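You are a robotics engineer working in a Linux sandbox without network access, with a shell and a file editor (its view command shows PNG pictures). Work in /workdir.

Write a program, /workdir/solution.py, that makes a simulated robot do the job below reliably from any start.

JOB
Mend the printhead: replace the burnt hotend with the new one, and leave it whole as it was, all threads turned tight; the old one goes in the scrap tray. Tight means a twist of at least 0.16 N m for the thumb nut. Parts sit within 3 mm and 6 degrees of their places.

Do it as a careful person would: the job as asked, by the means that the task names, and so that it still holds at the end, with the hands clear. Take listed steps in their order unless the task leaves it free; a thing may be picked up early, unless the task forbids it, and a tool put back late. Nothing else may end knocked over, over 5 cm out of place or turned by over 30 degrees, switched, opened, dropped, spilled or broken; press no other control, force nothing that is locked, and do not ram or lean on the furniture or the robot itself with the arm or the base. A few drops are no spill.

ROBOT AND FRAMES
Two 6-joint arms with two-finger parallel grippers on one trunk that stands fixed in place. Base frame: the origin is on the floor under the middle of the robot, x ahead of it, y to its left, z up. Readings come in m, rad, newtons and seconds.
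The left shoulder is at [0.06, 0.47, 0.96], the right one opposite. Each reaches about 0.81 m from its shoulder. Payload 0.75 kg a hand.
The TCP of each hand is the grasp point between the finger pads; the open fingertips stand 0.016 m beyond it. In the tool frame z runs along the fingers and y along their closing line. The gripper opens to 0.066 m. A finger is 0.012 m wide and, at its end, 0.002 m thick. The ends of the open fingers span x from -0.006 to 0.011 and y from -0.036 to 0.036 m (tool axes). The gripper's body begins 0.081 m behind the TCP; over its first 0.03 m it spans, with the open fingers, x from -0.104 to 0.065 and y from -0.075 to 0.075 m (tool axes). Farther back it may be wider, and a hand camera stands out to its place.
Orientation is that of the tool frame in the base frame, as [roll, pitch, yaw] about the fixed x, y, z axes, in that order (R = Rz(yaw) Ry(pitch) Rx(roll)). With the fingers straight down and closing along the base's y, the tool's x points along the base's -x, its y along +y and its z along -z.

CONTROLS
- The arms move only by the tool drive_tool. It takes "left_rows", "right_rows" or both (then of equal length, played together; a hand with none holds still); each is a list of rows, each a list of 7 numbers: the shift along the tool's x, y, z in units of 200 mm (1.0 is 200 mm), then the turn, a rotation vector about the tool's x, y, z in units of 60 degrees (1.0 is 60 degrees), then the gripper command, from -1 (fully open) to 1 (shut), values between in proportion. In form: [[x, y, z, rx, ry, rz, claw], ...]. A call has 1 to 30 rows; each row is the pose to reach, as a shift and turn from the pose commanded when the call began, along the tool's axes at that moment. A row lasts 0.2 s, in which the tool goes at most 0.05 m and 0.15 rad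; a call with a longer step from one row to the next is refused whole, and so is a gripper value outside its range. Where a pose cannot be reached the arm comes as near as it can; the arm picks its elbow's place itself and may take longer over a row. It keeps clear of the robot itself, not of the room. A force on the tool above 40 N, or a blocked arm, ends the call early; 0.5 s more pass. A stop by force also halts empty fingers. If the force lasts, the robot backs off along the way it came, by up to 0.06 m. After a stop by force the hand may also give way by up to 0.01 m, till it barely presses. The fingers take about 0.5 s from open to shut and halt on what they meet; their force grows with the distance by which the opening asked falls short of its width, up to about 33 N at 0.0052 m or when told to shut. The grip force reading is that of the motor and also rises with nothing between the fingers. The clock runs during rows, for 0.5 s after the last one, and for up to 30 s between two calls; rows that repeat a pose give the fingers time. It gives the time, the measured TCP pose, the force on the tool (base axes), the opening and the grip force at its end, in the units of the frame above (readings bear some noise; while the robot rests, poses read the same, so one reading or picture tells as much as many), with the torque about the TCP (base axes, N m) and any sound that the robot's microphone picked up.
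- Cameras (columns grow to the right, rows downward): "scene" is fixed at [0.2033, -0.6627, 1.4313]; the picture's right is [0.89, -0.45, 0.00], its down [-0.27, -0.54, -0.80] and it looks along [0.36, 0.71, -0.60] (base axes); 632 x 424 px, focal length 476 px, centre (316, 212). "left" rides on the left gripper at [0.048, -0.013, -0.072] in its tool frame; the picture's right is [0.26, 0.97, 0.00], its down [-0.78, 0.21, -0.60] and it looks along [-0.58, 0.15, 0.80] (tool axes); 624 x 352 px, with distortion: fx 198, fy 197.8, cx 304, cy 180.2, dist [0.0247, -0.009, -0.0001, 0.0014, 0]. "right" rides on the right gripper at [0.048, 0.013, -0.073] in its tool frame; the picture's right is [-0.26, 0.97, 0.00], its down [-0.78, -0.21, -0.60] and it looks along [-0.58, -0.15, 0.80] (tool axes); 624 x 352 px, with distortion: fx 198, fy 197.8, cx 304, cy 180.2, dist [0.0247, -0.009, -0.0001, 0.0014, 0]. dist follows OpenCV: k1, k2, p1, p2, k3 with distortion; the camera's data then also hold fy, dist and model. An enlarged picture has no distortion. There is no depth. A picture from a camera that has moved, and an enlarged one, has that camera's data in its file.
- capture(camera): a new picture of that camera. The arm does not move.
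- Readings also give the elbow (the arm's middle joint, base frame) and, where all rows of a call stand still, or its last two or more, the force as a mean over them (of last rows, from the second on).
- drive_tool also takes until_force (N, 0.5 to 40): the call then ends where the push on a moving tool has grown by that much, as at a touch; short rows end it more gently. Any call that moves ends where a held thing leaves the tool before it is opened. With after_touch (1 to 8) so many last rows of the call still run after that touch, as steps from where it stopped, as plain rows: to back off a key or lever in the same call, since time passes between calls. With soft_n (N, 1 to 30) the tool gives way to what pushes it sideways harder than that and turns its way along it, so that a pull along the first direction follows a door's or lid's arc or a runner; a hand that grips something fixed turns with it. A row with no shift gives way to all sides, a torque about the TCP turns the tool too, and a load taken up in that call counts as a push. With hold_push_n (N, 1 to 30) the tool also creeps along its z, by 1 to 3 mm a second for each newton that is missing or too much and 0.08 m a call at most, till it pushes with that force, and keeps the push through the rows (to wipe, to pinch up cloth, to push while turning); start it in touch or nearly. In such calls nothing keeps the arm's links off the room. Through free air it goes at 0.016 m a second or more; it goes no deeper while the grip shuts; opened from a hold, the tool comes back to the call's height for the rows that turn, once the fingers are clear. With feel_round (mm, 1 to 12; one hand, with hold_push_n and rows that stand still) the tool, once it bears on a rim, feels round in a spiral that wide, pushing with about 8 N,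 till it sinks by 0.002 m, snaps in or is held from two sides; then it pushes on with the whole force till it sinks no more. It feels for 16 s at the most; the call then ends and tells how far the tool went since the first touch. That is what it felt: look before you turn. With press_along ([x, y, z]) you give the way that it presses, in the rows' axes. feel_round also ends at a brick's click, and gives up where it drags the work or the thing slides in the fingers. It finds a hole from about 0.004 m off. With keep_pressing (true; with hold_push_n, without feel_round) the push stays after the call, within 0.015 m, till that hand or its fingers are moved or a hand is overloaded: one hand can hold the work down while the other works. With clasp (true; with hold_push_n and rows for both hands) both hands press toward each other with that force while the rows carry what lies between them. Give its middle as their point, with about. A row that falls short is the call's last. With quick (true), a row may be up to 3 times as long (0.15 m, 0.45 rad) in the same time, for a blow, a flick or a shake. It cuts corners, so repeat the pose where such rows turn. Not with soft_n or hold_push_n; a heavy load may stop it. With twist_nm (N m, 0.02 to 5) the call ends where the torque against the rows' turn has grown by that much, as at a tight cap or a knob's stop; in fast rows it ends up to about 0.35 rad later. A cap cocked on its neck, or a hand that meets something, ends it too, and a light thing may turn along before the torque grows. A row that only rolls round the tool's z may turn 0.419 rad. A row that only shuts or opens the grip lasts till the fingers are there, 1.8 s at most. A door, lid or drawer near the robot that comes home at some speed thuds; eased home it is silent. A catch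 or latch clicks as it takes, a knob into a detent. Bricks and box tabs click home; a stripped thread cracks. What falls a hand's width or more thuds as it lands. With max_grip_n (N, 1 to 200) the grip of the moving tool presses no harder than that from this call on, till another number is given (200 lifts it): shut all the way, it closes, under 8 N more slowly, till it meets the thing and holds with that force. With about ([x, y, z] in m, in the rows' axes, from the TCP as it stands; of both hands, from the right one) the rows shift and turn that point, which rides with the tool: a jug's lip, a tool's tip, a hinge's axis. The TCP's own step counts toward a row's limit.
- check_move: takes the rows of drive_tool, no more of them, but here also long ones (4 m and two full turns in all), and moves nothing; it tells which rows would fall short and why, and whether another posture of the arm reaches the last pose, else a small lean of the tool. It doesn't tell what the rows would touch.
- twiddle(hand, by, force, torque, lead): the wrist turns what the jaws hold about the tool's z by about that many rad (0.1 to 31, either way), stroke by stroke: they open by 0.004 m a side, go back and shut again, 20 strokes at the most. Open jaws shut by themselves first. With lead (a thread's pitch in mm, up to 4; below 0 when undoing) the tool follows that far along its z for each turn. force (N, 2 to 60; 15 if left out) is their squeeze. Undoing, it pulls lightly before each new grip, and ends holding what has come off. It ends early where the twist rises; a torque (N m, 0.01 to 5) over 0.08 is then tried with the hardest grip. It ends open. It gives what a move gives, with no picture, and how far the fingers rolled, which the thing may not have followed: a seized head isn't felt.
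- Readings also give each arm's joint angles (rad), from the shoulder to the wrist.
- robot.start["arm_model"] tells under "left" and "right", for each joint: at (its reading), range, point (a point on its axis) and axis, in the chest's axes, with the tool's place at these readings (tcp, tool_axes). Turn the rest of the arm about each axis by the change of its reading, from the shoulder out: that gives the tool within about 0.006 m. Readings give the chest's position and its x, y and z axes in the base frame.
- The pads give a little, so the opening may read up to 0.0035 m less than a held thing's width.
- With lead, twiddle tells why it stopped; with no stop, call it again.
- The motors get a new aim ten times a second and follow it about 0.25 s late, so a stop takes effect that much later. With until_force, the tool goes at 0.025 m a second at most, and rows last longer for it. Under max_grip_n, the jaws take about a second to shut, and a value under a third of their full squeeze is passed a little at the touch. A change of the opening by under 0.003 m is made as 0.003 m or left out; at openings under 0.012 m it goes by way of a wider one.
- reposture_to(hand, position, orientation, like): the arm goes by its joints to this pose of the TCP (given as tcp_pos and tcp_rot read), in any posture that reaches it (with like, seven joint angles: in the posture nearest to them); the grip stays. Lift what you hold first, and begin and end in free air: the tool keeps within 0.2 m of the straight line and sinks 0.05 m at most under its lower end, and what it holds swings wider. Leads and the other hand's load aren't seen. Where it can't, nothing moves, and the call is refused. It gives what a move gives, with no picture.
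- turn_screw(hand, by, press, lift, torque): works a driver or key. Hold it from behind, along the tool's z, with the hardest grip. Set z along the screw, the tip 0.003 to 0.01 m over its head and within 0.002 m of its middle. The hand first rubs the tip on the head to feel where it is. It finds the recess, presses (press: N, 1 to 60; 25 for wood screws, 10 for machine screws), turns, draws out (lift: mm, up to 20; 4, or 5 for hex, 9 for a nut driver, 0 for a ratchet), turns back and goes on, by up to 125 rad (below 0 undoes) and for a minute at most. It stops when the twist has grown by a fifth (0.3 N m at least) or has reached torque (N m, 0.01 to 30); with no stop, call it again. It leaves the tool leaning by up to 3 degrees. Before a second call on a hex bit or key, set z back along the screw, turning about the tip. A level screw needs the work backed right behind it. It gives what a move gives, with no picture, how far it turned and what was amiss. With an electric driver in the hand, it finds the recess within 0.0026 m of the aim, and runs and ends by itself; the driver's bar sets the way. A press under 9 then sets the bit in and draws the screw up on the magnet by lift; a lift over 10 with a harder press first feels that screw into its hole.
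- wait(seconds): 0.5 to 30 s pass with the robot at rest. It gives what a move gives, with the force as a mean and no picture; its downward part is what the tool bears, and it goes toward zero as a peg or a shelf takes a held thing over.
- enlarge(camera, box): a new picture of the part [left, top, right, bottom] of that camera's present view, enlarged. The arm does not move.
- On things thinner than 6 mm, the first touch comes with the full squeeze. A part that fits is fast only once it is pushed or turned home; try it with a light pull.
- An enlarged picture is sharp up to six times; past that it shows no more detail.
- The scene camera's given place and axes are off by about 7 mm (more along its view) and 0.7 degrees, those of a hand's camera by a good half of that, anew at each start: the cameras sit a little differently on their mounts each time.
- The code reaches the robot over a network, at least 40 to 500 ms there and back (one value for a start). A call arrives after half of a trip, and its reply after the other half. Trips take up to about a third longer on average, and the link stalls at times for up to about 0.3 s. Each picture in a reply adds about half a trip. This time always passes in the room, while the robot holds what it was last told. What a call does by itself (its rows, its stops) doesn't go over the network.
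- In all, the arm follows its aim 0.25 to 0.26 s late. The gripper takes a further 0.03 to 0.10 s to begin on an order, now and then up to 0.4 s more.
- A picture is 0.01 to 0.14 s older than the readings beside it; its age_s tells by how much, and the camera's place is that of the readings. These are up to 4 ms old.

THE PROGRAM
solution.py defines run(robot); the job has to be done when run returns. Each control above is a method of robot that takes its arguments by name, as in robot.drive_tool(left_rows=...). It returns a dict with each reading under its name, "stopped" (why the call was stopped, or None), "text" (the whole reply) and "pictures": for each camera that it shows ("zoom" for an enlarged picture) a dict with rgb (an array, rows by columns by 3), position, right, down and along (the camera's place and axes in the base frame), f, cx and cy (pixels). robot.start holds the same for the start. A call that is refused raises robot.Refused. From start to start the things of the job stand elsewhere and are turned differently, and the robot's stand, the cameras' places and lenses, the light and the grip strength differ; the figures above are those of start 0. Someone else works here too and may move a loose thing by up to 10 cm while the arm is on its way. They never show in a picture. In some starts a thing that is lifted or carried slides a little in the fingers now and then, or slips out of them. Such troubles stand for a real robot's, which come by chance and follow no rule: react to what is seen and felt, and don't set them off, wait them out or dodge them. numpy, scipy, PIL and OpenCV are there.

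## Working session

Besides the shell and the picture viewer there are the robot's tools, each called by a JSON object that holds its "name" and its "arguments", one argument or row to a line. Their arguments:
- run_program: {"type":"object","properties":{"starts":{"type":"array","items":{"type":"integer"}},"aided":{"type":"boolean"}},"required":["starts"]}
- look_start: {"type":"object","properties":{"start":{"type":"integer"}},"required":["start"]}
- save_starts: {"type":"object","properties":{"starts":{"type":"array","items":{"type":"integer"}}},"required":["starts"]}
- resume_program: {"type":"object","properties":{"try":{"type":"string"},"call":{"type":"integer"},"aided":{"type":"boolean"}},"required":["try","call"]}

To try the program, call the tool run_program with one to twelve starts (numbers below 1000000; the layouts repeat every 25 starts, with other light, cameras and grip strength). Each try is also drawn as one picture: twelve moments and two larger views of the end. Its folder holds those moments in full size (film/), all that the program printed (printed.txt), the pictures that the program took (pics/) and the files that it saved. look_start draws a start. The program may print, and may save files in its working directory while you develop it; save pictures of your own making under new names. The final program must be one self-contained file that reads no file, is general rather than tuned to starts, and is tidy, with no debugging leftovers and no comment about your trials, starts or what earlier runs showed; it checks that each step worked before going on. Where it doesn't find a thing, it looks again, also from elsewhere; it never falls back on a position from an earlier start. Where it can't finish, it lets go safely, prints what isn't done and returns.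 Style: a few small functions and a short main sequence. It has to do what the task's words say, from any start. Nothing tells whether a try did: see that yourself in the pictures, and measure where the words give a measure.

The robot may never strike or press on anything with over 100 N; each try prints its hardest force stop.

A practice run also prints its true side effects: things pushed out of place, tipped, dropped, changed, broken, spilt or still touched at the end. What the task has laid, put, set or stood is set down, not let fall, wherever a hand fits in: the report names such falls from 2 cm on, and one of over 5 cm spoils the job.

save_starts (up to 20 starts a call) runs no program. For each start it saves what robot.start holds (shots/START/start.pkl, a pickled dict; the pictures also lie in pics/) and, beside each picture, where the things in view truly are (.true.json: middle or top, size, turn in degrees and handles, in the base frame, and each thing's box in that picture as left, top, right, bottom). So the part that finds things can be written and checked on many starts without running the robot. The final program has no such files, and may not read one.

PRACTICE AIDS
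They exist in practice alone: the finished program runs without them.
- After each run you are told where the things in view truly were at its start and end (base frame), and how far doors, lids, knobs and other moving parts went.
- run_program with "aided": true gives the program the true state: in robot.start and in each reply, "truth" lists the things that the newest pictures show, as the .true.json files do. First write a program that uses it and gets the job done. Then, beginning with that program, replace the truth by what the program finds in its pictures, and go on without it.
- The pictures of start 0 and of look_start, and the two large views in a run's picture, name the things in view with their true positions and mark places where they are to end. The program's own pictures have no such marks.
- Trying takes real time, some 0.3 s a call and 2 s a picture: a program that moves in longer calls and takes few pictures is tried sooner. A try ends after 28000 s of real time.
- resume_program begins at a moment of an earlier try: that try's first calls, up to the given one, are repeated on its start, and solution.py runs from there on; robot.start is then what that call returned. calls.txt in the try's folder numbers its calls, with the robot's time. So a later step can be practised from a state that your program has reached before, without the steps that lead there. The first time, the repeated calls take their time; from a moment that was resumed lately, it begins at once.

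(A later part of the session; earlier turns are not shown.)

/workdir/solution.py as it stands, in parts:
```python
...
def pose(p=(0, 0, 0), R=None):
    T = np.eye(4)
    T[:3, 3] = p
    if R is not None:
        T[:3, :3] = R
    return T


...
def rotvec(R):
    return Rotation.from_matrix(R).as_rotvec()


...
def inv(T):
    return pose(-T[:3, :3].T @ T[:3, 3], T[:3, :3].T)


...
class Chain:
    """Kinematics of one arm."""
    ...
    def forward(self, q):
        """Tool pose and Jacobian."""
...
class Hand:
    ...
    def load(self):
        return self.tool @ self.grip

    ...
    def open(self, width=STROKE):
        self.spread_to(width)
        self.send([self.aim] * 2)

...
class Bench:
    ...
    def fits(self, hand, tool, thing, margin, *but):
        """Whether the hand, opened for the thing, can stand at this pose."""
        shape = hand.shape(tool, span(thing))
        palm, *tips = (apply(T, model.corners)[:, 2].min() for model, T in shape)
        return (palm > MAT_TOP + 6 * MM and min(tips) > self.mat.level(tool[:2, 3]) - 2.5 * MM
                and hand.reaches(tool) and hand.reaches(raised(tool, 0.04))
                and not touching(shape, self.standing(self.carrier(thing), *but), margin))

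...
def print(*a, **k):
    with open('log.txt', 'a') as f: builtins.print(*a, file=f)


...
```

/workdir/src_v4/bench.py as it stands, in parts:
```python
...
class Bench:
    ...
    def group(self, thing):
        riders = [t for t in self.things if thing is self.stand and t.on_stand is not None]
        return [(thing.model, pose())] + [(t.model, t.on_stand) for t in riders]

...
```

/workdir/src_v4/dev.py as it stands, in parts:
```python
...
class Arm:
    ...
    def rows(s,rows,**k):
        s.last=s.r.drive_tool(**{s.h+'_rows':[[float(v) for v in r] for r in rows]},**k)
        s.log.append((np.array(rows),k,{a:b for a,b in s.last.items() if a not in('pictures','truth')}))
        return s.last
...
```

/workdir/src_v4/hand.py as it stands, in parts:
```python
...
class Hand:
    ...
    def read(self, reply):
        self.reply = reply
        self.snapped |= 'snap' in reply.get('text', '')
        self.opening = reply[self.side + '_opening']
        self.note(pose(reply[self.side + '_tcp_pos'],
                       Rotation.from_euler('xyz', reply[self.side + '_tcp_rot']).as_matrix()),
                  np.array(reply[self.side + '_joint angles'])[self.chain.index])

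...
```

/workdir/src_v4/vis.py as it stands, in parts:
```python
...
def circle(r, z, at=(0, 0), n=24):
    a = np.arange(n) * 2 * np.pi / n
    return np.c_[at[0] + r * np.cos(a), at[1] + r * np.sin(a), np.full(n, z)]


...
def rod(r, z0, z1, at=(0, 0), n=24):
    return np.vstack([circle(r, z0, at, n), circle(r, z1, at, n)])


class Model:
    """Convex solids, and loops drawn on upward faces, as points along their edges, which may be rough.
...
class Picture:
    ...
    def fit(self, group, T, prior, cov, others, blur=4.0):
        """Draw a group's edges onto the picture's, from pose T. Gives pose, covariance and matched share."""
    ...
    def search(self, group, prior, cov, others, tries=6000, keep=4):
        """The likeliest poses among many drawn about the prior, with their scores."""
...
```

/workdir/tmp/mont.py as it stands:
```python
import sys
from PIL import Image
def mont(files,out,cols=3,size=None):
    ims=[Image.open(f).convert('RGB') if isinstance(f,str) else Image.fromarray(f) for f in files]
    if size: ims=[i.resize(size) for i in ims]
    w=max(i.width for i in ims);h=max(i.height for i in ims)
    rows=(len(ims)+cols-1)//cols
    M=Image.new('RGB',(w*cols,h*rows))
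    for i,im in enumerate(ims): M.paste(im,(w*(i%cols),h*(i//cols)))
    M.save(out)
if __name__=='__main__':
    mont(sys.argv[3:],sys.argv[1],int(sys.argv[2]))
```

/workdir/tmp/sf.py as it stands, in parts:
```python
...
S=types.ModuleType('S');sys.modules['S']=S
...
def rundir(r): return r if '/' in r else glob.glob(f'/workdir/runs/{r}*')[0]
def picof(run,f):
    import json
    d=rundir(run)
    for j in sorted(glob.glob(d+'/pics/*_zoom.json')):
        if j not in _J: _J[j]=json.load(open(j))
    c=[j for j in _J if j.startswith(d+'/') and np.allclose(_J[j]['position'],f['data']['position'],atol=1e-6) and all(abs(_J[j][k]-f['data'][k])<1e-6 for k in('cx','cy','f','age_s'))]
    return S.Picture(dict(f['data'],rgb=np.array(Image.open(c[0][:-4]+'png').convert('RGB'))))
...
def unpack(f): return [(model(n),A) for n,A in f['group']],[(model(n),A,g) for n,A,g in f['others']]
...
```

```bash
cd /workdir; cat > tmp/x13b.py <<'E'
import pickle, numpy as np, sys
sys.path.insert(0,'.')
from solution import *
import builtins; print=builtins.print
np.set_printoptions(precision=1,suppress=True,linewidth=250)
st=pickle.load(open('shots/0/start.pkl','rb'))
ch=Chain(st['arm_model']['left'],np.array(st['chest position']))
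for r,s in enumerate((6,7)):
    out=pickle.load(open(f'runs/026_start{s}/out.pkl','rb'))
    o=[x for x in out if x[0]==0]
    D=[]
    for x in o:
        A,B=ch.forward(x[2])[0],ch.forward(x[3])[0]; d=inv(A)@B
        D.append(np.r_[d[:3,3]*1e3,rotvec(d[:3,:3])*1e3])
    print('offset',np.mean(D,0),np.std(D,0))
    for x in o[:22]:
        print((x[2]-o[0][2])*1e3,(x[3]-o[0][2])*1e3,(np.array(x[7])-o[0][7])[ch.index]*1e3,x[5],np.array(x[6])*100)
log=pickle.load(open('runs/026_start7/log.pkl','rb'))
print(log[30][3]['text']); print(log[31][3]); print(log[32][3].keys())
E
python3 tmp/x13b.py
```

```text
offset [-0.9 -0.6 -0.2 -1.5 -1.9  0.2] [0.2 0.2 0.2 0.6 0.6 0.7]
[0. 0. 0. 0. 0. 0.] [-3.   2.5 -4.7 -0.5  5.7 -3.5] [0. 0. 0. 0. 0. 0.] [-1.9, 0.2, -2.1] [  3. -16.   0.]
[-0.2  0.4 -1.8 -0.   1.4 -0.1] [-3.2  2.3 -5.5 -0.4  5.9 -3.3] [ 0.  0. -2.  0.  2.  0.] [-4.0, 1.3, -2.7] [  1. -19.  -1.]
[-2.1  1.  -2.8  1.7  2.4 -2.8] [-3.7  2.6 -7.3 -0.5  7.  -4. ] [-1.  0. -2.  0.  2. -1.] [-0.9, 0.3, -1.3] [ -1. -18.  -1.]
[-3.4  0.2 -2.5  1.8  0.6 -4.2] [-5.2  1.9 -6.3 -0.2  5.9 -6.3] [-3.  0. -2.  0.  2. -3.] [-1.0, -0.2, -0.5] [ 2. -8.  0.]
[-3.8  0.5 -3.4  1.8  1.3 -4.5] [-5.6  1.9 -7.  -0.1  6.2 -6.4] [-3.  0. -4.  0.  2. -3.] [0.6, -0.5, -1.6] [  4. -10.  -1.]
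[-6.5  0.5 -4.4  2.1  2.6 -9.3] [-7.7  1.7 -6.7  0.1  6.1 -9.3] [-5.  0. -4.  0.  2. -7.] [2.3, -1.5, 0.2] [ 7.  9. -4.]
[-6.7  0.4 -4.3  2.1  2.5 -9.5] [-7.9  1.4 -6.5  0.2  6.1 -9.3] [-5.  0. -4.  0.  2. -7.] [1.7, -1.5, -0.9] [ 9.  4. -2.]
[-6.8  0.1 -4.1  2.   2.6 -7.6] [-8.1  1.2 -6.2  0.3  5.9 -9.4] [-7. -2. -4.  0.  2. -7.] [2.6, -0.8, 0.3] [3. 3. 0.]
[-7.3 -0.3 -2.7  1.7  1.4 -2.9] [-9.1  1.1 -6.1 -0.1  5.8 -4.5] [-7. -2. -4.  0.  2. -1.] [-1.2, 0.4, -1.4] [-14. -18.   2.]
[-7.5 -0.4 -3.3  1.7  2.1 -3.2] [-9.3  0.9 -6.5 -0.3  6.3 -4.5] [-7. -2. -4.  0.  2. -1.] [-0.7, 0.3, -1.3] [-12. -21.   8.]
[-7.9 -0.1 -4.2  1.7  2.7 -3.5] [-9.8  0.8 -6.6 -0.4  6.4 -4.6] [-7. -2. -4.  0.  2. -1.] [-1.8, 0.5, -1.3] [ -9. -19.   5.]
[-7.7 -0.6 -4.2  0.4  5.8 -0.8] [-9.4  1.5 -8.3 -0.6 10.  -2.8] [-8. -2. -4.  0.  5.  0.] [-2.4, 1.1, -2.1] [-12. -21.   3.]
[-7.8 -1.1 -5.3  0.4  7.3 -0.7] [-9.5  1.5 -9.3 -0.8 10.6 -2.8] [-8. -2. -6.  0.  5.  0.] [-2.6, 0.2, -2.6] [ -9. -17.   2.]
[-7.7 -0.8 -6.6  0.3  8.2  0.4] [-9.3  1.2 -9.6 -0.8 10.6 -1.1] [-7. -2. -6. -2.  5.  2.] [-3.1, 1.1, -1.0] [ -7. -15.   4.]
[-7.9 -0.5 -7.8  0.3  9.2 -0.7] [ -9.7   0.7 -10.1  -1.   11.6  -1.5] [-7. -2. -6. -2.  7.  2.] [-0.1, 0.4, -1.7] [-7. -9.  6.]
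[-7.4 -1.5 -6.4 -0.4  7.2 -3.8] [ -9.1   1.2 -10.2  -0.6  11.   -4.3] [-7. -2. -6. -2.  7. -1.] [-0.9, -0.2, -1.6] [ -9. -19.   4.]
[-7.1 -0.3 -7.3 -0.4  6.9 -3.5] [ -8.9   1.2 -10.3  -0.7  10.9  -4.3] [-7. -2. -7. -2.  7. -1.] [-1.6, 0.9, -0.8] [-7. -9.  4.]
[-5.2 -1.  -7.7 -0.5  7.9 -2.6] [ -7.7   0.4 -10.4  -1.3  11.7  -4.5] [-5. -2. -7. -2.  7. -1.] [-3.0, 0.4, -1.2] [-13. -15.   6.]
[-5.1 -0.9 -8.5 -0.6  8.7 -2.4] [ -7.5   0.5 -11.   -1.4  11.8  -4.6] [-5. -2. -7. -2.  7. -1.] [-3.1, 1.3, -0.9] [-10. -15.   1.]
[-3.9 -1.3 -8.  -0.5  8.5 -3.3] [ -5.7   0.7 -12.5  -1.4  13.7  -4.5] [-3. -2. -7. -2.  8. -1.] [-6.6, 3.3, -1.0] [-14. -23.   2.]
[ -3.7  -0.7 -10.1  -0.6  10.   -3. ] [ -5.4   0.8 -13.7  -1.6  14.1  -4.3] [-3. -2. -9. -2.  8. -1.] [-5.3, 2.9, -2.3] [ -7. -17.   0.]
[ -1.9  -0.8 -10.6  -0.7  10.6  -1.1] [ -3.6   0.8 -14.4  -1.7  14.4  -2. ] [ -1.  -2. -11.  -2.   8.   0.] [-0.9, 0.8, -1.4] [ -7. -13.   1.]
offset [-0.   0.9 -0.2  0.8  1.5 -1.4] [0.2 0.1 0.2 0.8 0.3 0.6]
[0. 0. 0. 0. 0. 0.] [-1.4 -5.5 10.4  2.5 -6.8 -1.2] [0. 0. 0. 0. 0. 0.] [-7.3, 2.3, -2.5] [-13. -25.   1.]
[ 0.3  0.1 -1.6  0.   1.5 -0.8] [-0.6 -4.6  7.4  1.8 -4.5 -0.6] [ 0.  0. -2.  0.  2.  0.] [-6.5, 1.9, -1.1] [-15. -23.  -1.]
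[ 0.3 -1.  -0.8  0.1 -0.2 -0.8] [-0.7 -4.7  6.2  1.7 -4.  -0.8] [ 0.  0. -4.  0.  2.  0.] [-9.9, 2.8, -2.6] [-11. -25.  -1.]
[ 0.2 -0.7 -2.8  0.1  1.5 -0.9] [-0.9 -4.7  3.7  2.  -1.5 -1.3] [ 0.  0. -5.  0.  4.  0.] [-10.9, 4.1, -2.7] [ -9. -27.  -1.]
[ 0.1  0.  -5.5  0.1  3.5 -0.1] [-0.8 -4.7  2.3  1.9 -0.9 -1.1] [ 0.  0. -7.  0.  5.  0.] [-3.7, 0.3, -1.5] [-11. -12.   2.]
[-0.7 -0.3 -5.7  0.2  3.9 -0.9] [-1.8 -4.7  2.1  1.9 -0.9 -1.8] [ 0.  0. -7.  0.  5.  0.] [1.8, 0.6, -0.4] [-6. -9.  1.]
[-1.8 -0.3 -6.1  0.1  4.3 -0.1] [-2.9 -5.1  2.5  1.9 -0.9  0.7] [-1.  0. -7.  0.  5.  2.] [-0.5, -0.5, -0.6] [ -1. -15.   1.]
[-2.2 -0.2 -6.6  0.1  4.8  1.5] [-3.3 -5.1  2.2  1.9 -0.6  0.6] [-1.  0. -7.  0.  5.  2.] [-0.5, -0.2, -0.2] [ -3. -14.  -3.]
[-3.7 -0.6 -5.5  0.1  4.1  0. ] [-4.7 -4.6  0.9  1.7  0.2  0. ] [-3.  0. -7.  0.  5.  2.] [-0.6, -0.5, -1.0] [ -6. -15.  -2.]
[-4.7 -0.7 -6.3  0.1  5.   0. ] [-5.5 -5.6  1.2  2.   1.   0.1] [-5.  0. -9.  0.  7.  2.] [-2.9, 0.3, -2.1] [ -6. -25.  -4.]
[-4.9 -0.5 -6.9  0.2  5.5 -0.2] [-5.5 -5.5  1.1  1.9  1.3  0.4] [-5.  0. -9.  0.  7.  2.] [5.7, -1.2, 0.8] [0. 2. 1.]
[-4.8 -1.3 -5.5  0.1  4.8 -0.1] [-5.6 -6.   1.7  2.   1.5  0.5] [-5.  0. -7.  0.  7.  2.] [-2.2, 1.2, -1.5] [ -6. -29.   1.]
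[-4.8 -1.4 -5.7  0.1  5.2  1.9] [-5.4 -6.   1.7  1.9  1.8  1.9] [-5.  0. -9.  0.  7.  4.] [10.2, -2.1, 0.8] [ 2. 10. -2.]
[-4.7 -2.3 -3.3  0.1  3.7  2.1] [-5.2 -7.2  4.8  2.   0.   2.5] [-5. -2. -7.  0.  7.  4.] [0.2, 0.4, -0.3] [-1. -4.  0.]
[-4.7 -2.  -4.2  0.1  4.3  2.1] [-5.  -6.9  4.1  1.9  0.5  3.3] [-5. -2. -7.  0.  7.  4.] [1.5, 0.3, -1.5] [-2. -1. -2.]
[ -4.3  -1.8 -10.    0.3   7.8  -0.8] [-5.  -6.7 -1.1  1.9  2.4 -1.1] [ -3.  -2. -12.   0.   9.   0.] [-7.5, 2.0, 0.0] [-2. -9. -4.]
[-4.  -2.3 -9.9  0.3  7.1 -1.5] [-4.7 -6.5 -2.   1.8  2.5 -1. ] [ -3.  -2. -12.   0.   9.   0.] [-4.3, 1.5, -0.5] [-4.  3. -1.]
[-3.  -2.7 -8.7  0.3  6.4 -0.4] [-3.2 -6.3 -2.2  1.6  2.7  0.9] [ -3.  -2. -12.   0.   9.   2.] [3.7, -0.6, 0.7] [ 3. 16. -3.]
[ -1.5   0.1 -13.    0.2   9.9   1. ] [-2.  -6.  -2.1  1.7  2.5  1.9] [ -1.  -2. -12.   0.   9.   4.] [2.7, -0.7, 0.0] [-4.  5.  0.]
[ -0.5  -1.2 -10.1   0.3   7.3  -1. ] [-1.  -6.2 -1.4  1.7  2.4  0.3] [  0.  -2. -11.   0.   9.   2.] [5.3, -0.9, 0.5] [ 0. 10.  0.]
[-0.2 -2.4 -8.3  0.3  6.7 -0.6] [-0.7 -6.6 -0.7  1.6  2.7  0.7] [  0.  -2. -11.   0.   9.   2.] [4.7, -1.1, 0.0] [2. 8. 2.]
[ 0.9 -2.5 -6.7  0.2  5.2  0.5] [ 0.4 -6.7 -0.2  1.6  2.6  0.6] [  2.  -2. -11.   0.   9.   2.] [6.4, -0.7, 0.9] [ 5. 13.  3.]
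1.68 times; it has an f, cx and cy of its own
{'stopped': None, 'text': "time: 40.4\nleft_tcp_pos: [0.5824, 0.323, 0.8586]\nleft_tcp_rot: [-3.117, 0.035, -1.901]\nleft_wrist_force: [-2.2, 1.2, -1.5]\nleft_wrist_torque: [-0.06, -0.29, 0.01]\nleft_opening: 0.066\nleft_grip_force: 0.0\nleft_joint angles: [0.286, 0.752, 0.0, 1.091, -0.035, 1.274, 1.536]\nleft_elbow: [0.298, 0.4, 1.139]\nright_tcp_pos: [0.2896, -0.0006, 1.0509]\nright_tcp_rot: [-3.127, -0.007, -3.138]\nright_wrist_force: [0.7, 1.3, 0.2]\nright_wrist_torque: [-0.09, 0.01, 0.02]\nright_opening: 0.066\nright_grip_force: 0.1\nright_joint angles: [1.115, 0.74, 0.0, 0.459, 0.002, 1.958, 1.112]\nright_elbow: [0.1681, -0.2489, 1.1412]\nleft joints allow a turn about the tool's z of: [4.538, -1.396]\nchest position: [-0.0001, 0.0, 0.9603]\nchest axes: [[1.0, 0.0, 0.0], [0.0, 1.0, 0.0], [0.0, 0.0, 1.0]]", 'time': 40.4, 'left_tcp_pos': [0.5824, 0.323, 0.8586], 'left_tcp_rot': [-3.117, 0.035, -1.901], 'left_wrist_force': [-2.2, 1.2, -1.5], 'left_wrist_torque': [-0.06, -0.29, 0.01], 'left_opening': 0.066, 'left_grip_force': 0.0, 'left_joint angles': [0.286, 0.752, 0.0, 1.091, -0.035, 1.274, 1.536], 'left_elbow': [0.298, 0.4, 1.139], 'right_tcp_pos': [0.2896, -0.0006, 1.0509], 'right_tcp_rot': [-3.127, -0.007, -3.138], 'right_wrist_force': [0.7, 1.3, 0.2], 'right_wrist_torque': [-0.09, 0.01, 0.02], 'right_opening': 0.066, 'right_grip_force': 0.1, 'right_joint angles': [1.115, 0.74, 0.0, 0.459, 0.002, 1.958, 1.112], 'right_elbow': [0.1681, -0.2489, 1.1412], "left joints allow a turn about the tool's z of": [4.538, -1.396], 'chest position': [-0.0001, 0.0, 0.9603], 'chest axes': [[1.0, 0.0, 0.0], [0.0, 1.0, 0.0], [0.0, 0.0, 1.0]], 'truth': [{'name': 'print head stand', 'centre': [0.578, 0.309, 0.782], 'size': [0.16, 0.1, 0.085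], 'yaw': -109.0, 'tilt': 0, 'foot_top_z': [0.74, 0.825]}, {'name': 'new hotend', 'centre': [0.667, 0.101, 0.76], 'size': [0.024, 0.024, 0.066], 'yaw': 92.0, 'tilt': 90, 'foot_top_z': [0.748, 0.772]}, {'name': 'clamp plate', 'centre': [0.581, 0.319, 0.788], 'size': [0.054, 0.054, 0.008], 'yaw': -109.0, 'tilt': 0, 'foot_top_z': [0.784, 0.792]}, {'name': 'heat sink fan', 'centre': [0.581, 0.319, 0.799], 'size': [0.05, 0.05, 0.015], 'yaw': -109.0, 'tilt': 0, 'foot_top_z': [0.792, 0.807]}, {'name': 'fan guard', 'centre': [0.581, 0.319, 0.811], 'size': [0.054, 0.054, 0.008], 'yaw': -109.0, 'tilt': 0, 'foot_top_z': [0.807, 0.815]}, {'name': 'air duct', 'centre': [0.594, 0.356, 0.776], 'size': [0.018, 0.052, 0.031], 'yaw': -109.0, 'tilt': 0, 'foot_top_z': [0.76, 0.791]}, {'name': 'thumb nut', 'centre': [0.594, 0.293, 0.821], 'size': [0.024, 0.024, 0.013], 'yaw': -109.0, 'tilt': 0, 'foot_top_z': [0.815, 0.828]}, {'name': 'thumb nut', 'centre': [0.569, 0.344, 0.821], 'size': [0.024, 0.024, 0.013], 'yaw': -109.0, 'tilt': 0, 'foot_top_z': [0.815, 0.828]}, {'name': 'burnt hotend', 'centre': [0.583, 0.325, 0.772], 'size': [0.024, 0.024, 0.066], 'yaw': 96.0, 'tilt': 90, 'foot_top_z': [0.76, 0.784]}, {'name': 'scrap tray', 'top': [0.665, -0.281, 0.752], 'size': [0.1, 0.09], 'yaw': -90.0}, {'name': 'print head board', 'centre': [0.596, -0.086, 0.744], 'size': [0.54, 0.3, 0.008], 'yaw': -90.0, 'tilt': 0, 'foot_top_z': [0.74, 0.748]}, {'name': 'drop off tray', 'centre': [0.958, 0.52, 0.77], 'size': [0.24, 0.36, 0.06], 'yaw': -90.0, 'tilt': 0, 'foot_top_z': [0.74, 0.8]}]}
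dict_keys(['stopped', 'text', '1.68 times; it has an f, cx and cy of its own', 'truth'])
```

```bash
cd /workdir; cat > tmp/off.py <<'E'
import pickle, numpy as np, sys
sys.path.insert(0,'.')
from solution import *
import builtins; print=builtins.print
np.set_printoptions(precision=2,suppress=True,linewidth=250)
for d in sys.argv[1:]:
    log=pickle.load(open(d+'/log.pkl','rb')); fits=pickle.load(open(d+'/fits.pkl','rb'))
    pics={f['call']:f['data'] for f in fits}
    last=None; rows=[]
    for n,name,k,r in log:
        if name=='drive_tool': last=r
        elif n in pics and k['camera']=='left':
            p=pics[n]; C=pose(p['position'],Rotation.from_matrix(np.c_[p['right'],p['down'],p['along']]).as_matrix())
            T=pose(last['left_tcp_pos'],Rotation.from_euler('xyz',last['left_tcp_rot']).as_matrix())
            M=inv(T)@C; rows.append((n,M,T))
    M0=rows[0][1]
    D=np.array([np.r_[(M@inv(M0))[:3,3],rotvec((M@inv(M0))[:3,:3])]*1e3 for n,M,T in rows])
    print(d,len(rows),'mean',D.mean(0),'std',D.std(0),'step std',np.diff(D,axis=0).std(0)/1.414)
    if d==sys.argv[1]:
        for (n,M,T),x in list(zip(rows,D))[20:60]: print(n,x,T[:3,3]*1e3)
        print(pics[rows[30][0]])
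E
python3 tmp/off.py runs/025_start{2,3,4,5}
```

```text
runs/025_start2 125 mean [ 0.87  1.13 -0.03 -1.16 -0.27 -0.34] std [0.4  0.38 0.22 1.32 0.76 0.89] step std [0.28 0.27 0.21 1.   0.63 0.84]
108 [ 0.91  1.12 -0.   -1.43  0.08 -0.88] [515.  421.6 853.8]
110 [ 0.83  1.06  0.09 -2.58 -0.79  0.4 ] [536.1 534.9 785.2]
114 [ 0.92  1.02  0.02 -0.51 -1.15  0.11] [530.6 532.1 778.1]
116 [ 1.19  0.92  0.   -1.03 -0.79 -0.67] [511.7 427.6 834.5]
118 [ 1.1   1.11  0.09 -2.28 -1.    0.15] [513.6 423.  828.2]
126 [ 1.11  1.24 -0.11 -0.25 -1.05  0.48] [513.6 423.3 857.8]
127 [ 1.12  1.23 -0.11 -0.17 -0.98  0.46] [513.6 423.3 857.8]
129 [ 0.94  1.16  0.05 -2.79  0.2   1.04] [458.9 280.1 781.3]
133 [ 0.87  1.07  0.08 -1.56  0.35 -1.54] [460.2 279.1 790.5]
135 [ 0.85  1.14 -0.24 -1.34  0.05 -0.87] [512.2 421.5 846.5]
137 [ 1.16  1.14  0.07 -2.24 -1.28 -0.06] [512.9 422.8 810.8]
145 [ 1.25  1.61 -0.1  -1.82  1.34  0.49] [513.8 422.7 853.5]
146 [ 1.28  1.52 -0.19 -1.82  1.59  0.36] [513.8 422.7 853.5]
148 [ 1.17  1.24 -0.1  -0.4   0.81 -0.78] [622.9 427.8 778.8]
152 [ 0.99  0.9  -0.3  -0.97 -0.45  0.75] [620.  427.3 778.8]
154 [ 0.97  1.28 -0.12 -0.01 -0.29 -0.53] [506.3 461.8 842.2]
156 [ 1.16  1.1  -0.3  -2.59  1.2  -1.08] [507.9 461.  812.5]
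160 [ 1.01  1.11  0.15 -1.44 -0.52 -0.8 ] [506.4 461.2 812.4]
161 [ 1.02  1.    0.05 -1.22 -0.5  -0.79] [506.4 461.2 812.4]
163 [ 0.92  1.33 -0.26 -0.77  0.01  0.42] [541.7 302.3 794.8]
167 [ 0.96  1.41  0.12 -1.9  -0.5   1.29] [541.2 301.4 804.3]
169 [ 1.05  1.08 -0.3  -1.93 -0.62 -0.6 ] [513.5 417.5 846.1]
171 [ 1.15  1.16 -0.27 -2.   -0.04 -1.08] [513.7 419.8 806.1]
177 [ 1.08  1.08 -0.05 -1.16  0.02 -1.2 ] [512.  419.9 814.4]
178 [ 1.08  1.06 -0.04 -0.98  0.   -1.1 ] [512.  419.9 814.4]
180 [ 0.74  0.27  0.25 -1.62  1.06  0.07] [490.3  65.4 792.6]
184 [ 0.77  0.34 -0.95 -0.38  0.48 -1.59] [489.   66.1 804.8]
217 [ 0.66  0.19 -0.09 -0.32  0.75 -0.74] [654.9  54.7 802.1]
219 [ 0.65  0.49 -0.01 -1.7   0.97 -0.92] [654.5  56.7 784.2]
231 [ 0.58  0.61 -0.11  0.44  0.38 -0.09] [652.4  58.3 776.9]
233 [ 0.31  1.25  0.3   0.26 -0.78 -1.39] [523.9 103.6 782.8]
237 [ 0.44  1.68  0.3   0.25  0.01 -1.3 ] [524.8 103.9 803.1]
239 [ 0.03  1.75  0.11 -0.41 -0.23 -0.47] [515.5  93.2 808.2]
241 [-0.19  1.76  0.04  1.21 -1.18  0.05] [516.2  90.3 798.6]
253 [-0.01  1.79 -0.09  0.68 -0.21  0.58] [511.1  92.4 783.4]
256 [ 0.91  0.49 -0.63 -0.11  0.98  0.87] [521.4  99.1 790.1]
260 [ 0.79  0.46  0.34 -1.48 -0.48 -1.14] [520.8 101.6 800.1]
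263 [-0.83  1.56 -0.32  0.93 -1.21 -0.49] [517.7  95.  804.6]
265 [-0.56  1.42 -0.28  0.16 -0.66 -0.74] [520.4  91.3 799.6]
273 [-0.31  1.44  0.13  0.82 -0.44 -0.41] [516.2  93.5 792.2]
{'position': array([0.53, 0.37, 0.88]), 'right': array([-0.93, -0.36,  0.01]), 'down': array([-0.28,  0.74,  0.62]), 'along': array([-0.23,  0.57, -0.79]), 'f': 270.6, 'cx': 244.1, 'cy': 245.5, 'age_s': 0.12, 'call': 137}
runs/025_start3 120 mean [ 1.26 -0.1   0.21  0.51  0.14  0.06] std [0.38 0.3  0.19 0.89 0.83 0.69] step std [0.27 0.25 0.17 0.79 0.84 0.72]
runs/025_start4 120 mean [-0.42  0.99  0.14 -1.82  0.42  1.24] std [0.3  0.45 0.2  0.9  0.9  0.96] step std [0.26 0.27 0.16 0.77 0.89 0.83]
runs/025_start5 120 mean [ 0.89  0.32 -0.4  -0.21  0.63  0.09] std [0.35 0.25 0.2  0.91 1.02 0.69] step std [0.26 0.22 0.19 0.7  0.92 0.62]
```

```bash
cd /workdir; cat tmp/sf.py; ls runs/025_start2/pics | head -5; grep -n -A3 "> sight" runs/025_start3/log.txt | tail -12
```

```text
"show fits: sf.py run cols call..."
import sys,pickle,glob,re
sys.path[:0]=['/workdir','/workdir/tmp']
import numpy as np,cv2
from PIL import Image
import types
S=types.ModuleType('S');sys.modules['S']=S
exec(''.join(open(f'/workdir/src/{f}.py').read() for f in('vis','est','parts','hand','bench','job')),S.__dict__)
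from mont import mont
np.set_printoptions(precision=2,suppress=True,linewidth=200)
def model(n): return S.FINGERS[int(n[1:])] if n in('F1','F-1') else getattr(S,n)
def rundir(r): return r if '/' in r else glob.glob(f'/workdir/runs/{r}*')[0]
def picof(run,f):
    import json
    d=rundir(run)
    for j in sorted(glob.glob(d+'/pics/*_zoom.json')):
        if j not in _J: _J[j]=json.load(open(j))
    c=[j for j in _J if j.startswith(d+'/') and np.allclose(_J[j]['position'],f['data']['position'],atol=1e-6) and all(abs(_J[j][k]-f['data'][k])<1e-6 for k in('cx','cy','f','age_s'))]
    return S.Picture(dict(f['data'],rgb=np.array(Image.open(c[0][:-4]+'png').convert('RGB'))))
_J={}
def fits(run): return pickle.load(open(rundir(run)+'/fits.pkl','rb'))
def unpack(f): return [(model(n),A) for n,A in f['group']],[(model(n),A,g) for n,A,g in f['others']]
def overlay(pic,items,scale=1,g=0.75):
    im=cv2.resize((255*(pic.rgb/255.)**g).astype(np.uint8),None,fx=scale,fy=scale,interpolation=cv2.INTER_CUBIC)
    for k,(grp,T,oth) in enumerate(items):
        P,t,w=pic.showing(grp,T,oth)
        for p in (pic.project(S.apply(T,P[w>0]))+0.5)*scale-0.5:
            cv2.circle(im,tuple(np.round(p*16).astype(int)),10,[(0,255,255),(255,0,255),(0,255,0)][k%3],-1,cv2.LINE_AA,4)
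    return im
def show(run,calls,cols=3,scale=1,plain=False):
    F=fits(run);ims=[]
    for c in calls:
        fs=[f for f in F if f['call']==c]
        last={}
        for f in fs:
            k=f['group'][0][0]
            if k not in last or f['match']>=last[k]['match']: last[k]=f
        pic=picof(run,fs[0])
        im=overlay(pic,[] if plain else [(unpack(f)[0],f['T'],unpack(f)[1]) for f in last.values()],scale)
        cv2.putText(im,f'{c} '+' '.join(f"{k}:{f['match']:.2f}" for k,f in last.items()),(4,16),0,0.55,(255,0,0),2);ims.append(im)
    mont(ims,'/workdir/tmp/a.png',cols)
if __name__=='__main__':
    a=[x for x in sys.argv[1:] if not x.startswith('-')]
    show(a[0],[int(x) for x in a[2:]],int(a[1]),1.5 if '-b' in sys.argv else 1,'-p' in sys.argv)
def shots(run): return pickle.load(open(rundir(run)+'/shots.pkl','rb'))
000_left.json
000_left.png
000_right.json
000_right.png
000_scene.json
240-  load 392 thumb nut 0.97 [-0.32 -0.03  0.15] [-0.02  0.11 -0.01] open 0.0219
241-  match 393 stand 0.90 [ 0.01 -0.14  0.03] [-0.04 -0.07  0.01] f=272
242-    on stand [ 0.93  0.33  6.56 -0.07 -0.23  0.15] F [-5.8, 0.3, 1.6]
--
264:> sight call 454 t=859.2 left
265-  load 455 thumb nut 0.96 [-0.07 -0.02  0.09] [ 0.06  0.11 -0.  ] open 0.022
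266-  match 456 stand 0.95 [-1.05 -0.47 -0.52] [ 0.04  0.14 -0.07] f=368
267-    on stand [ 2.48  2.9  20.8   0.52 -0.39 -0.06] F [-2.3, -0.6, 0.0]
268:> sight call 460 t=867.0 left
269-  load 461 thumb nut 0.98 [ 0.02 -0.03 -0.03] [ 0.04  0.25 -0.  ] open 0.022
270-  match 462 stand 0.91 [ 0.07 -0.14 -0.04] [ 0.08  0.05 -0.02] f=356
271-    on stand [ 0.45  0.35  5.52  0.12  0.03 -0.08] F [-5.1, 2.8, 0.3]
```

```bash
cd /workdir; python3 tmp/sf.py 025_start3 2 392 393 461 462 -b
```

```text
(no output)
```

View /workdir/tmp/a.png

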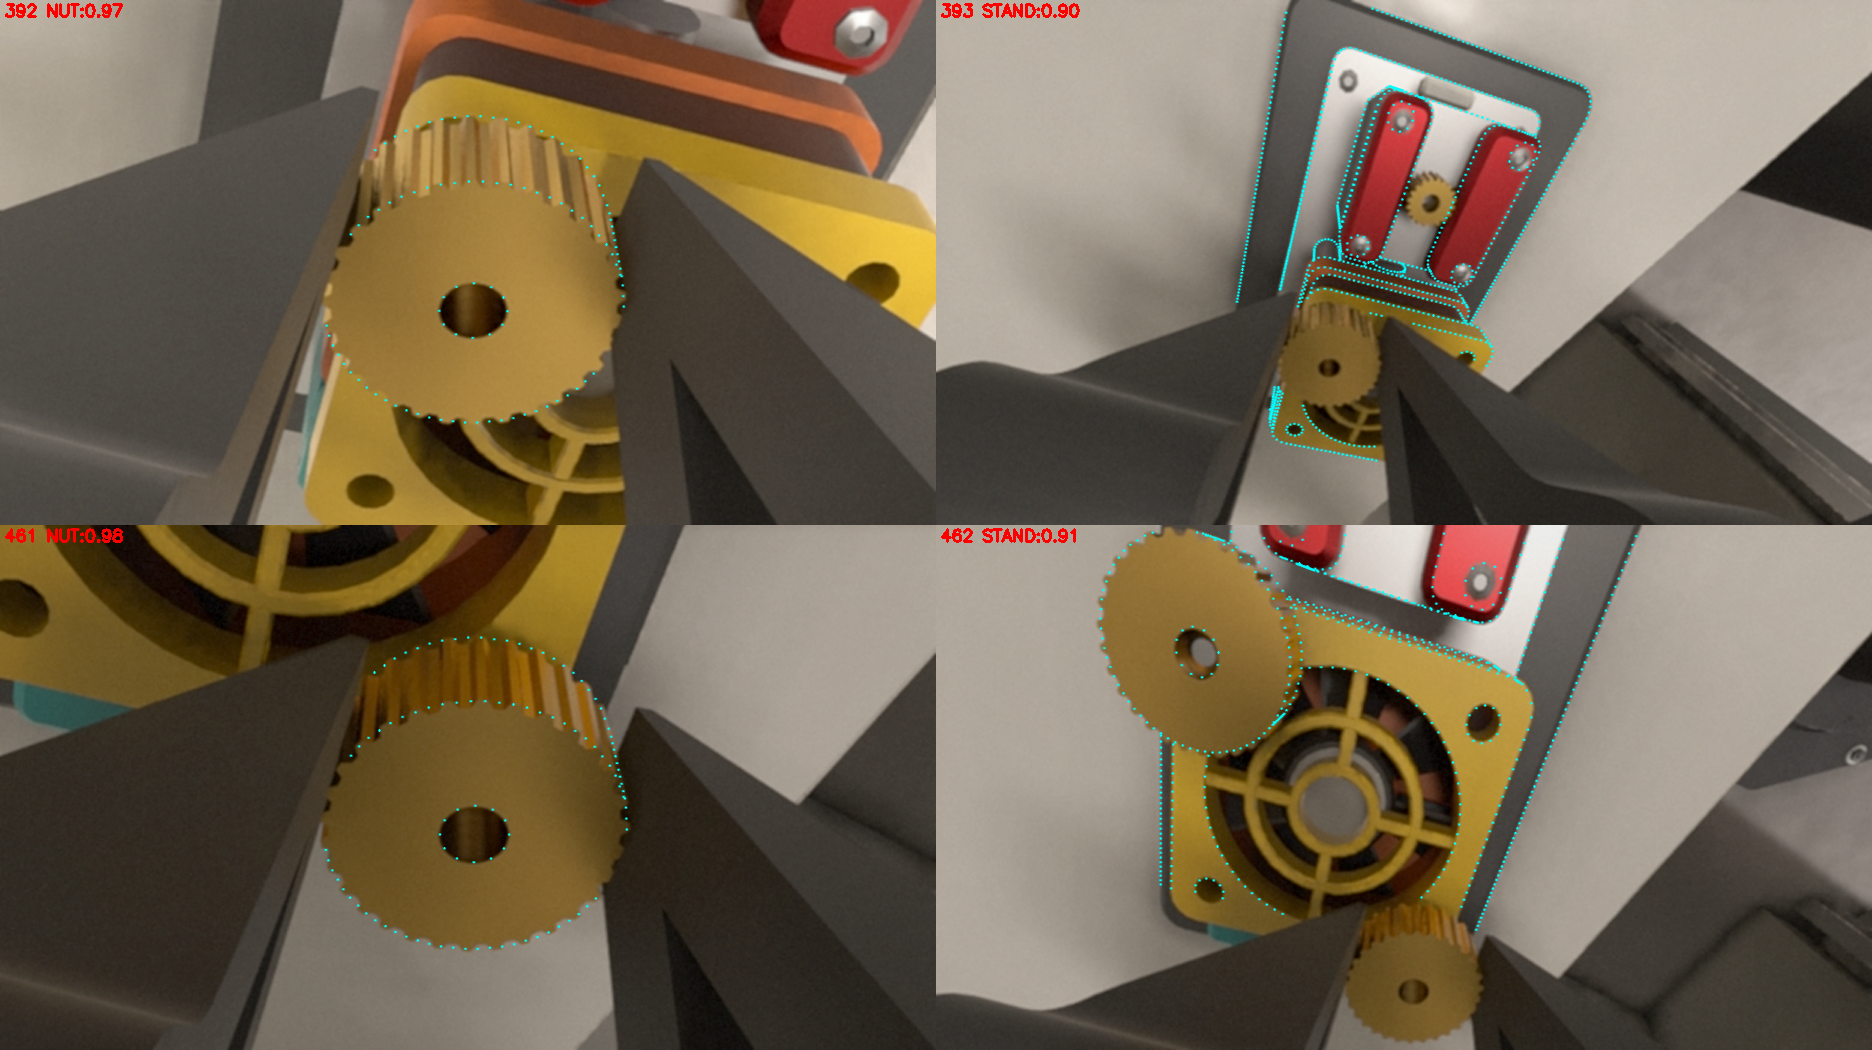

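```bash
cd /workdir; cat > tmp/nutfit.py <<'E'
from sf import *
import re
cases=[]
for s in (2,3,4,5,6):
    run=f'025_start{s}'; L=open(rundir(run)+'/log.txt').read().split('\n'); F=fits(run)
    for i,l in enumerate(L):
        if 'on stand' in l and 'nut' in L[i-2]:
            v=np.array([float(x) for x in re.search(r'\[(.*?)\]',l).group(1).split()])
            if v[2]<8 and abs(v[1])<3:
                n=int(L[i-2].split()[1]); f=[x for x in F if x['call']==n][-1]; g=[x for x in F if x['call']==n+1][-1]
                cases.append((picof(run,f),f,g,v))
for R,rough,hole in [(11.7,.35,2.75),(11.8,.35,2.75),(11.85,.35,2.75),(11.9,.35,2.75),(11.85,.35,2.65),(11.85,.2,2.7),(11.85,.5,2.7)]:
    M=S.Model([S.rod(R,3,13),S.rod(6,0,3,n=16)],[S.circle(hole,13,n=12)],pitch=1.0,rough=rough); out=[]
    for pic,f,g,v in cases:
        T=f['T']
        for _ in range(3): T,_,m=pic.fit([(M,S.pose())],T,T,f['cov'],unpack(f)[1])
        d=g['T'][:3,:3].T@(T[:3,3]-f['T'][:3,3])*1e3
        out.append(np.r_[v[:3]+d,m])
    print(R,rough,hole,np.mean(out,0),np.std(out,0))
E
cd tmp; python3 nutfit.py
```

```text
11.7 0.35 2.75 [0.86 0.25 6.06 0.98] [0.27 0.17 0.5  0.02]
11.8 0.35 2.75 [0.63 0.23 5.8  0.97] [0.28 0.19 0.41 0.02]
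11.85 0.35 2.75 [0.52 0.2  5.62 0.96] [0.25 0.19 0.36 0.02]
11.9 0.35 2.75 [0.39 0.18 5.41 0.96] [0.26 0.19 0.34 0.02]
11.85 0.35 2.65 [0.52 0.21 5.68 0.96] [0.25 0.19 0.35 0.02]
11.85 0.2 2.7 [0.57 0.25 5.91 0.79] [0.27 0.18 0.33 0.03]
11.85 0.5 2.7 [0.55 0.21 5.57 1.  ] [0.28 0.19 0.45 0.01]
```

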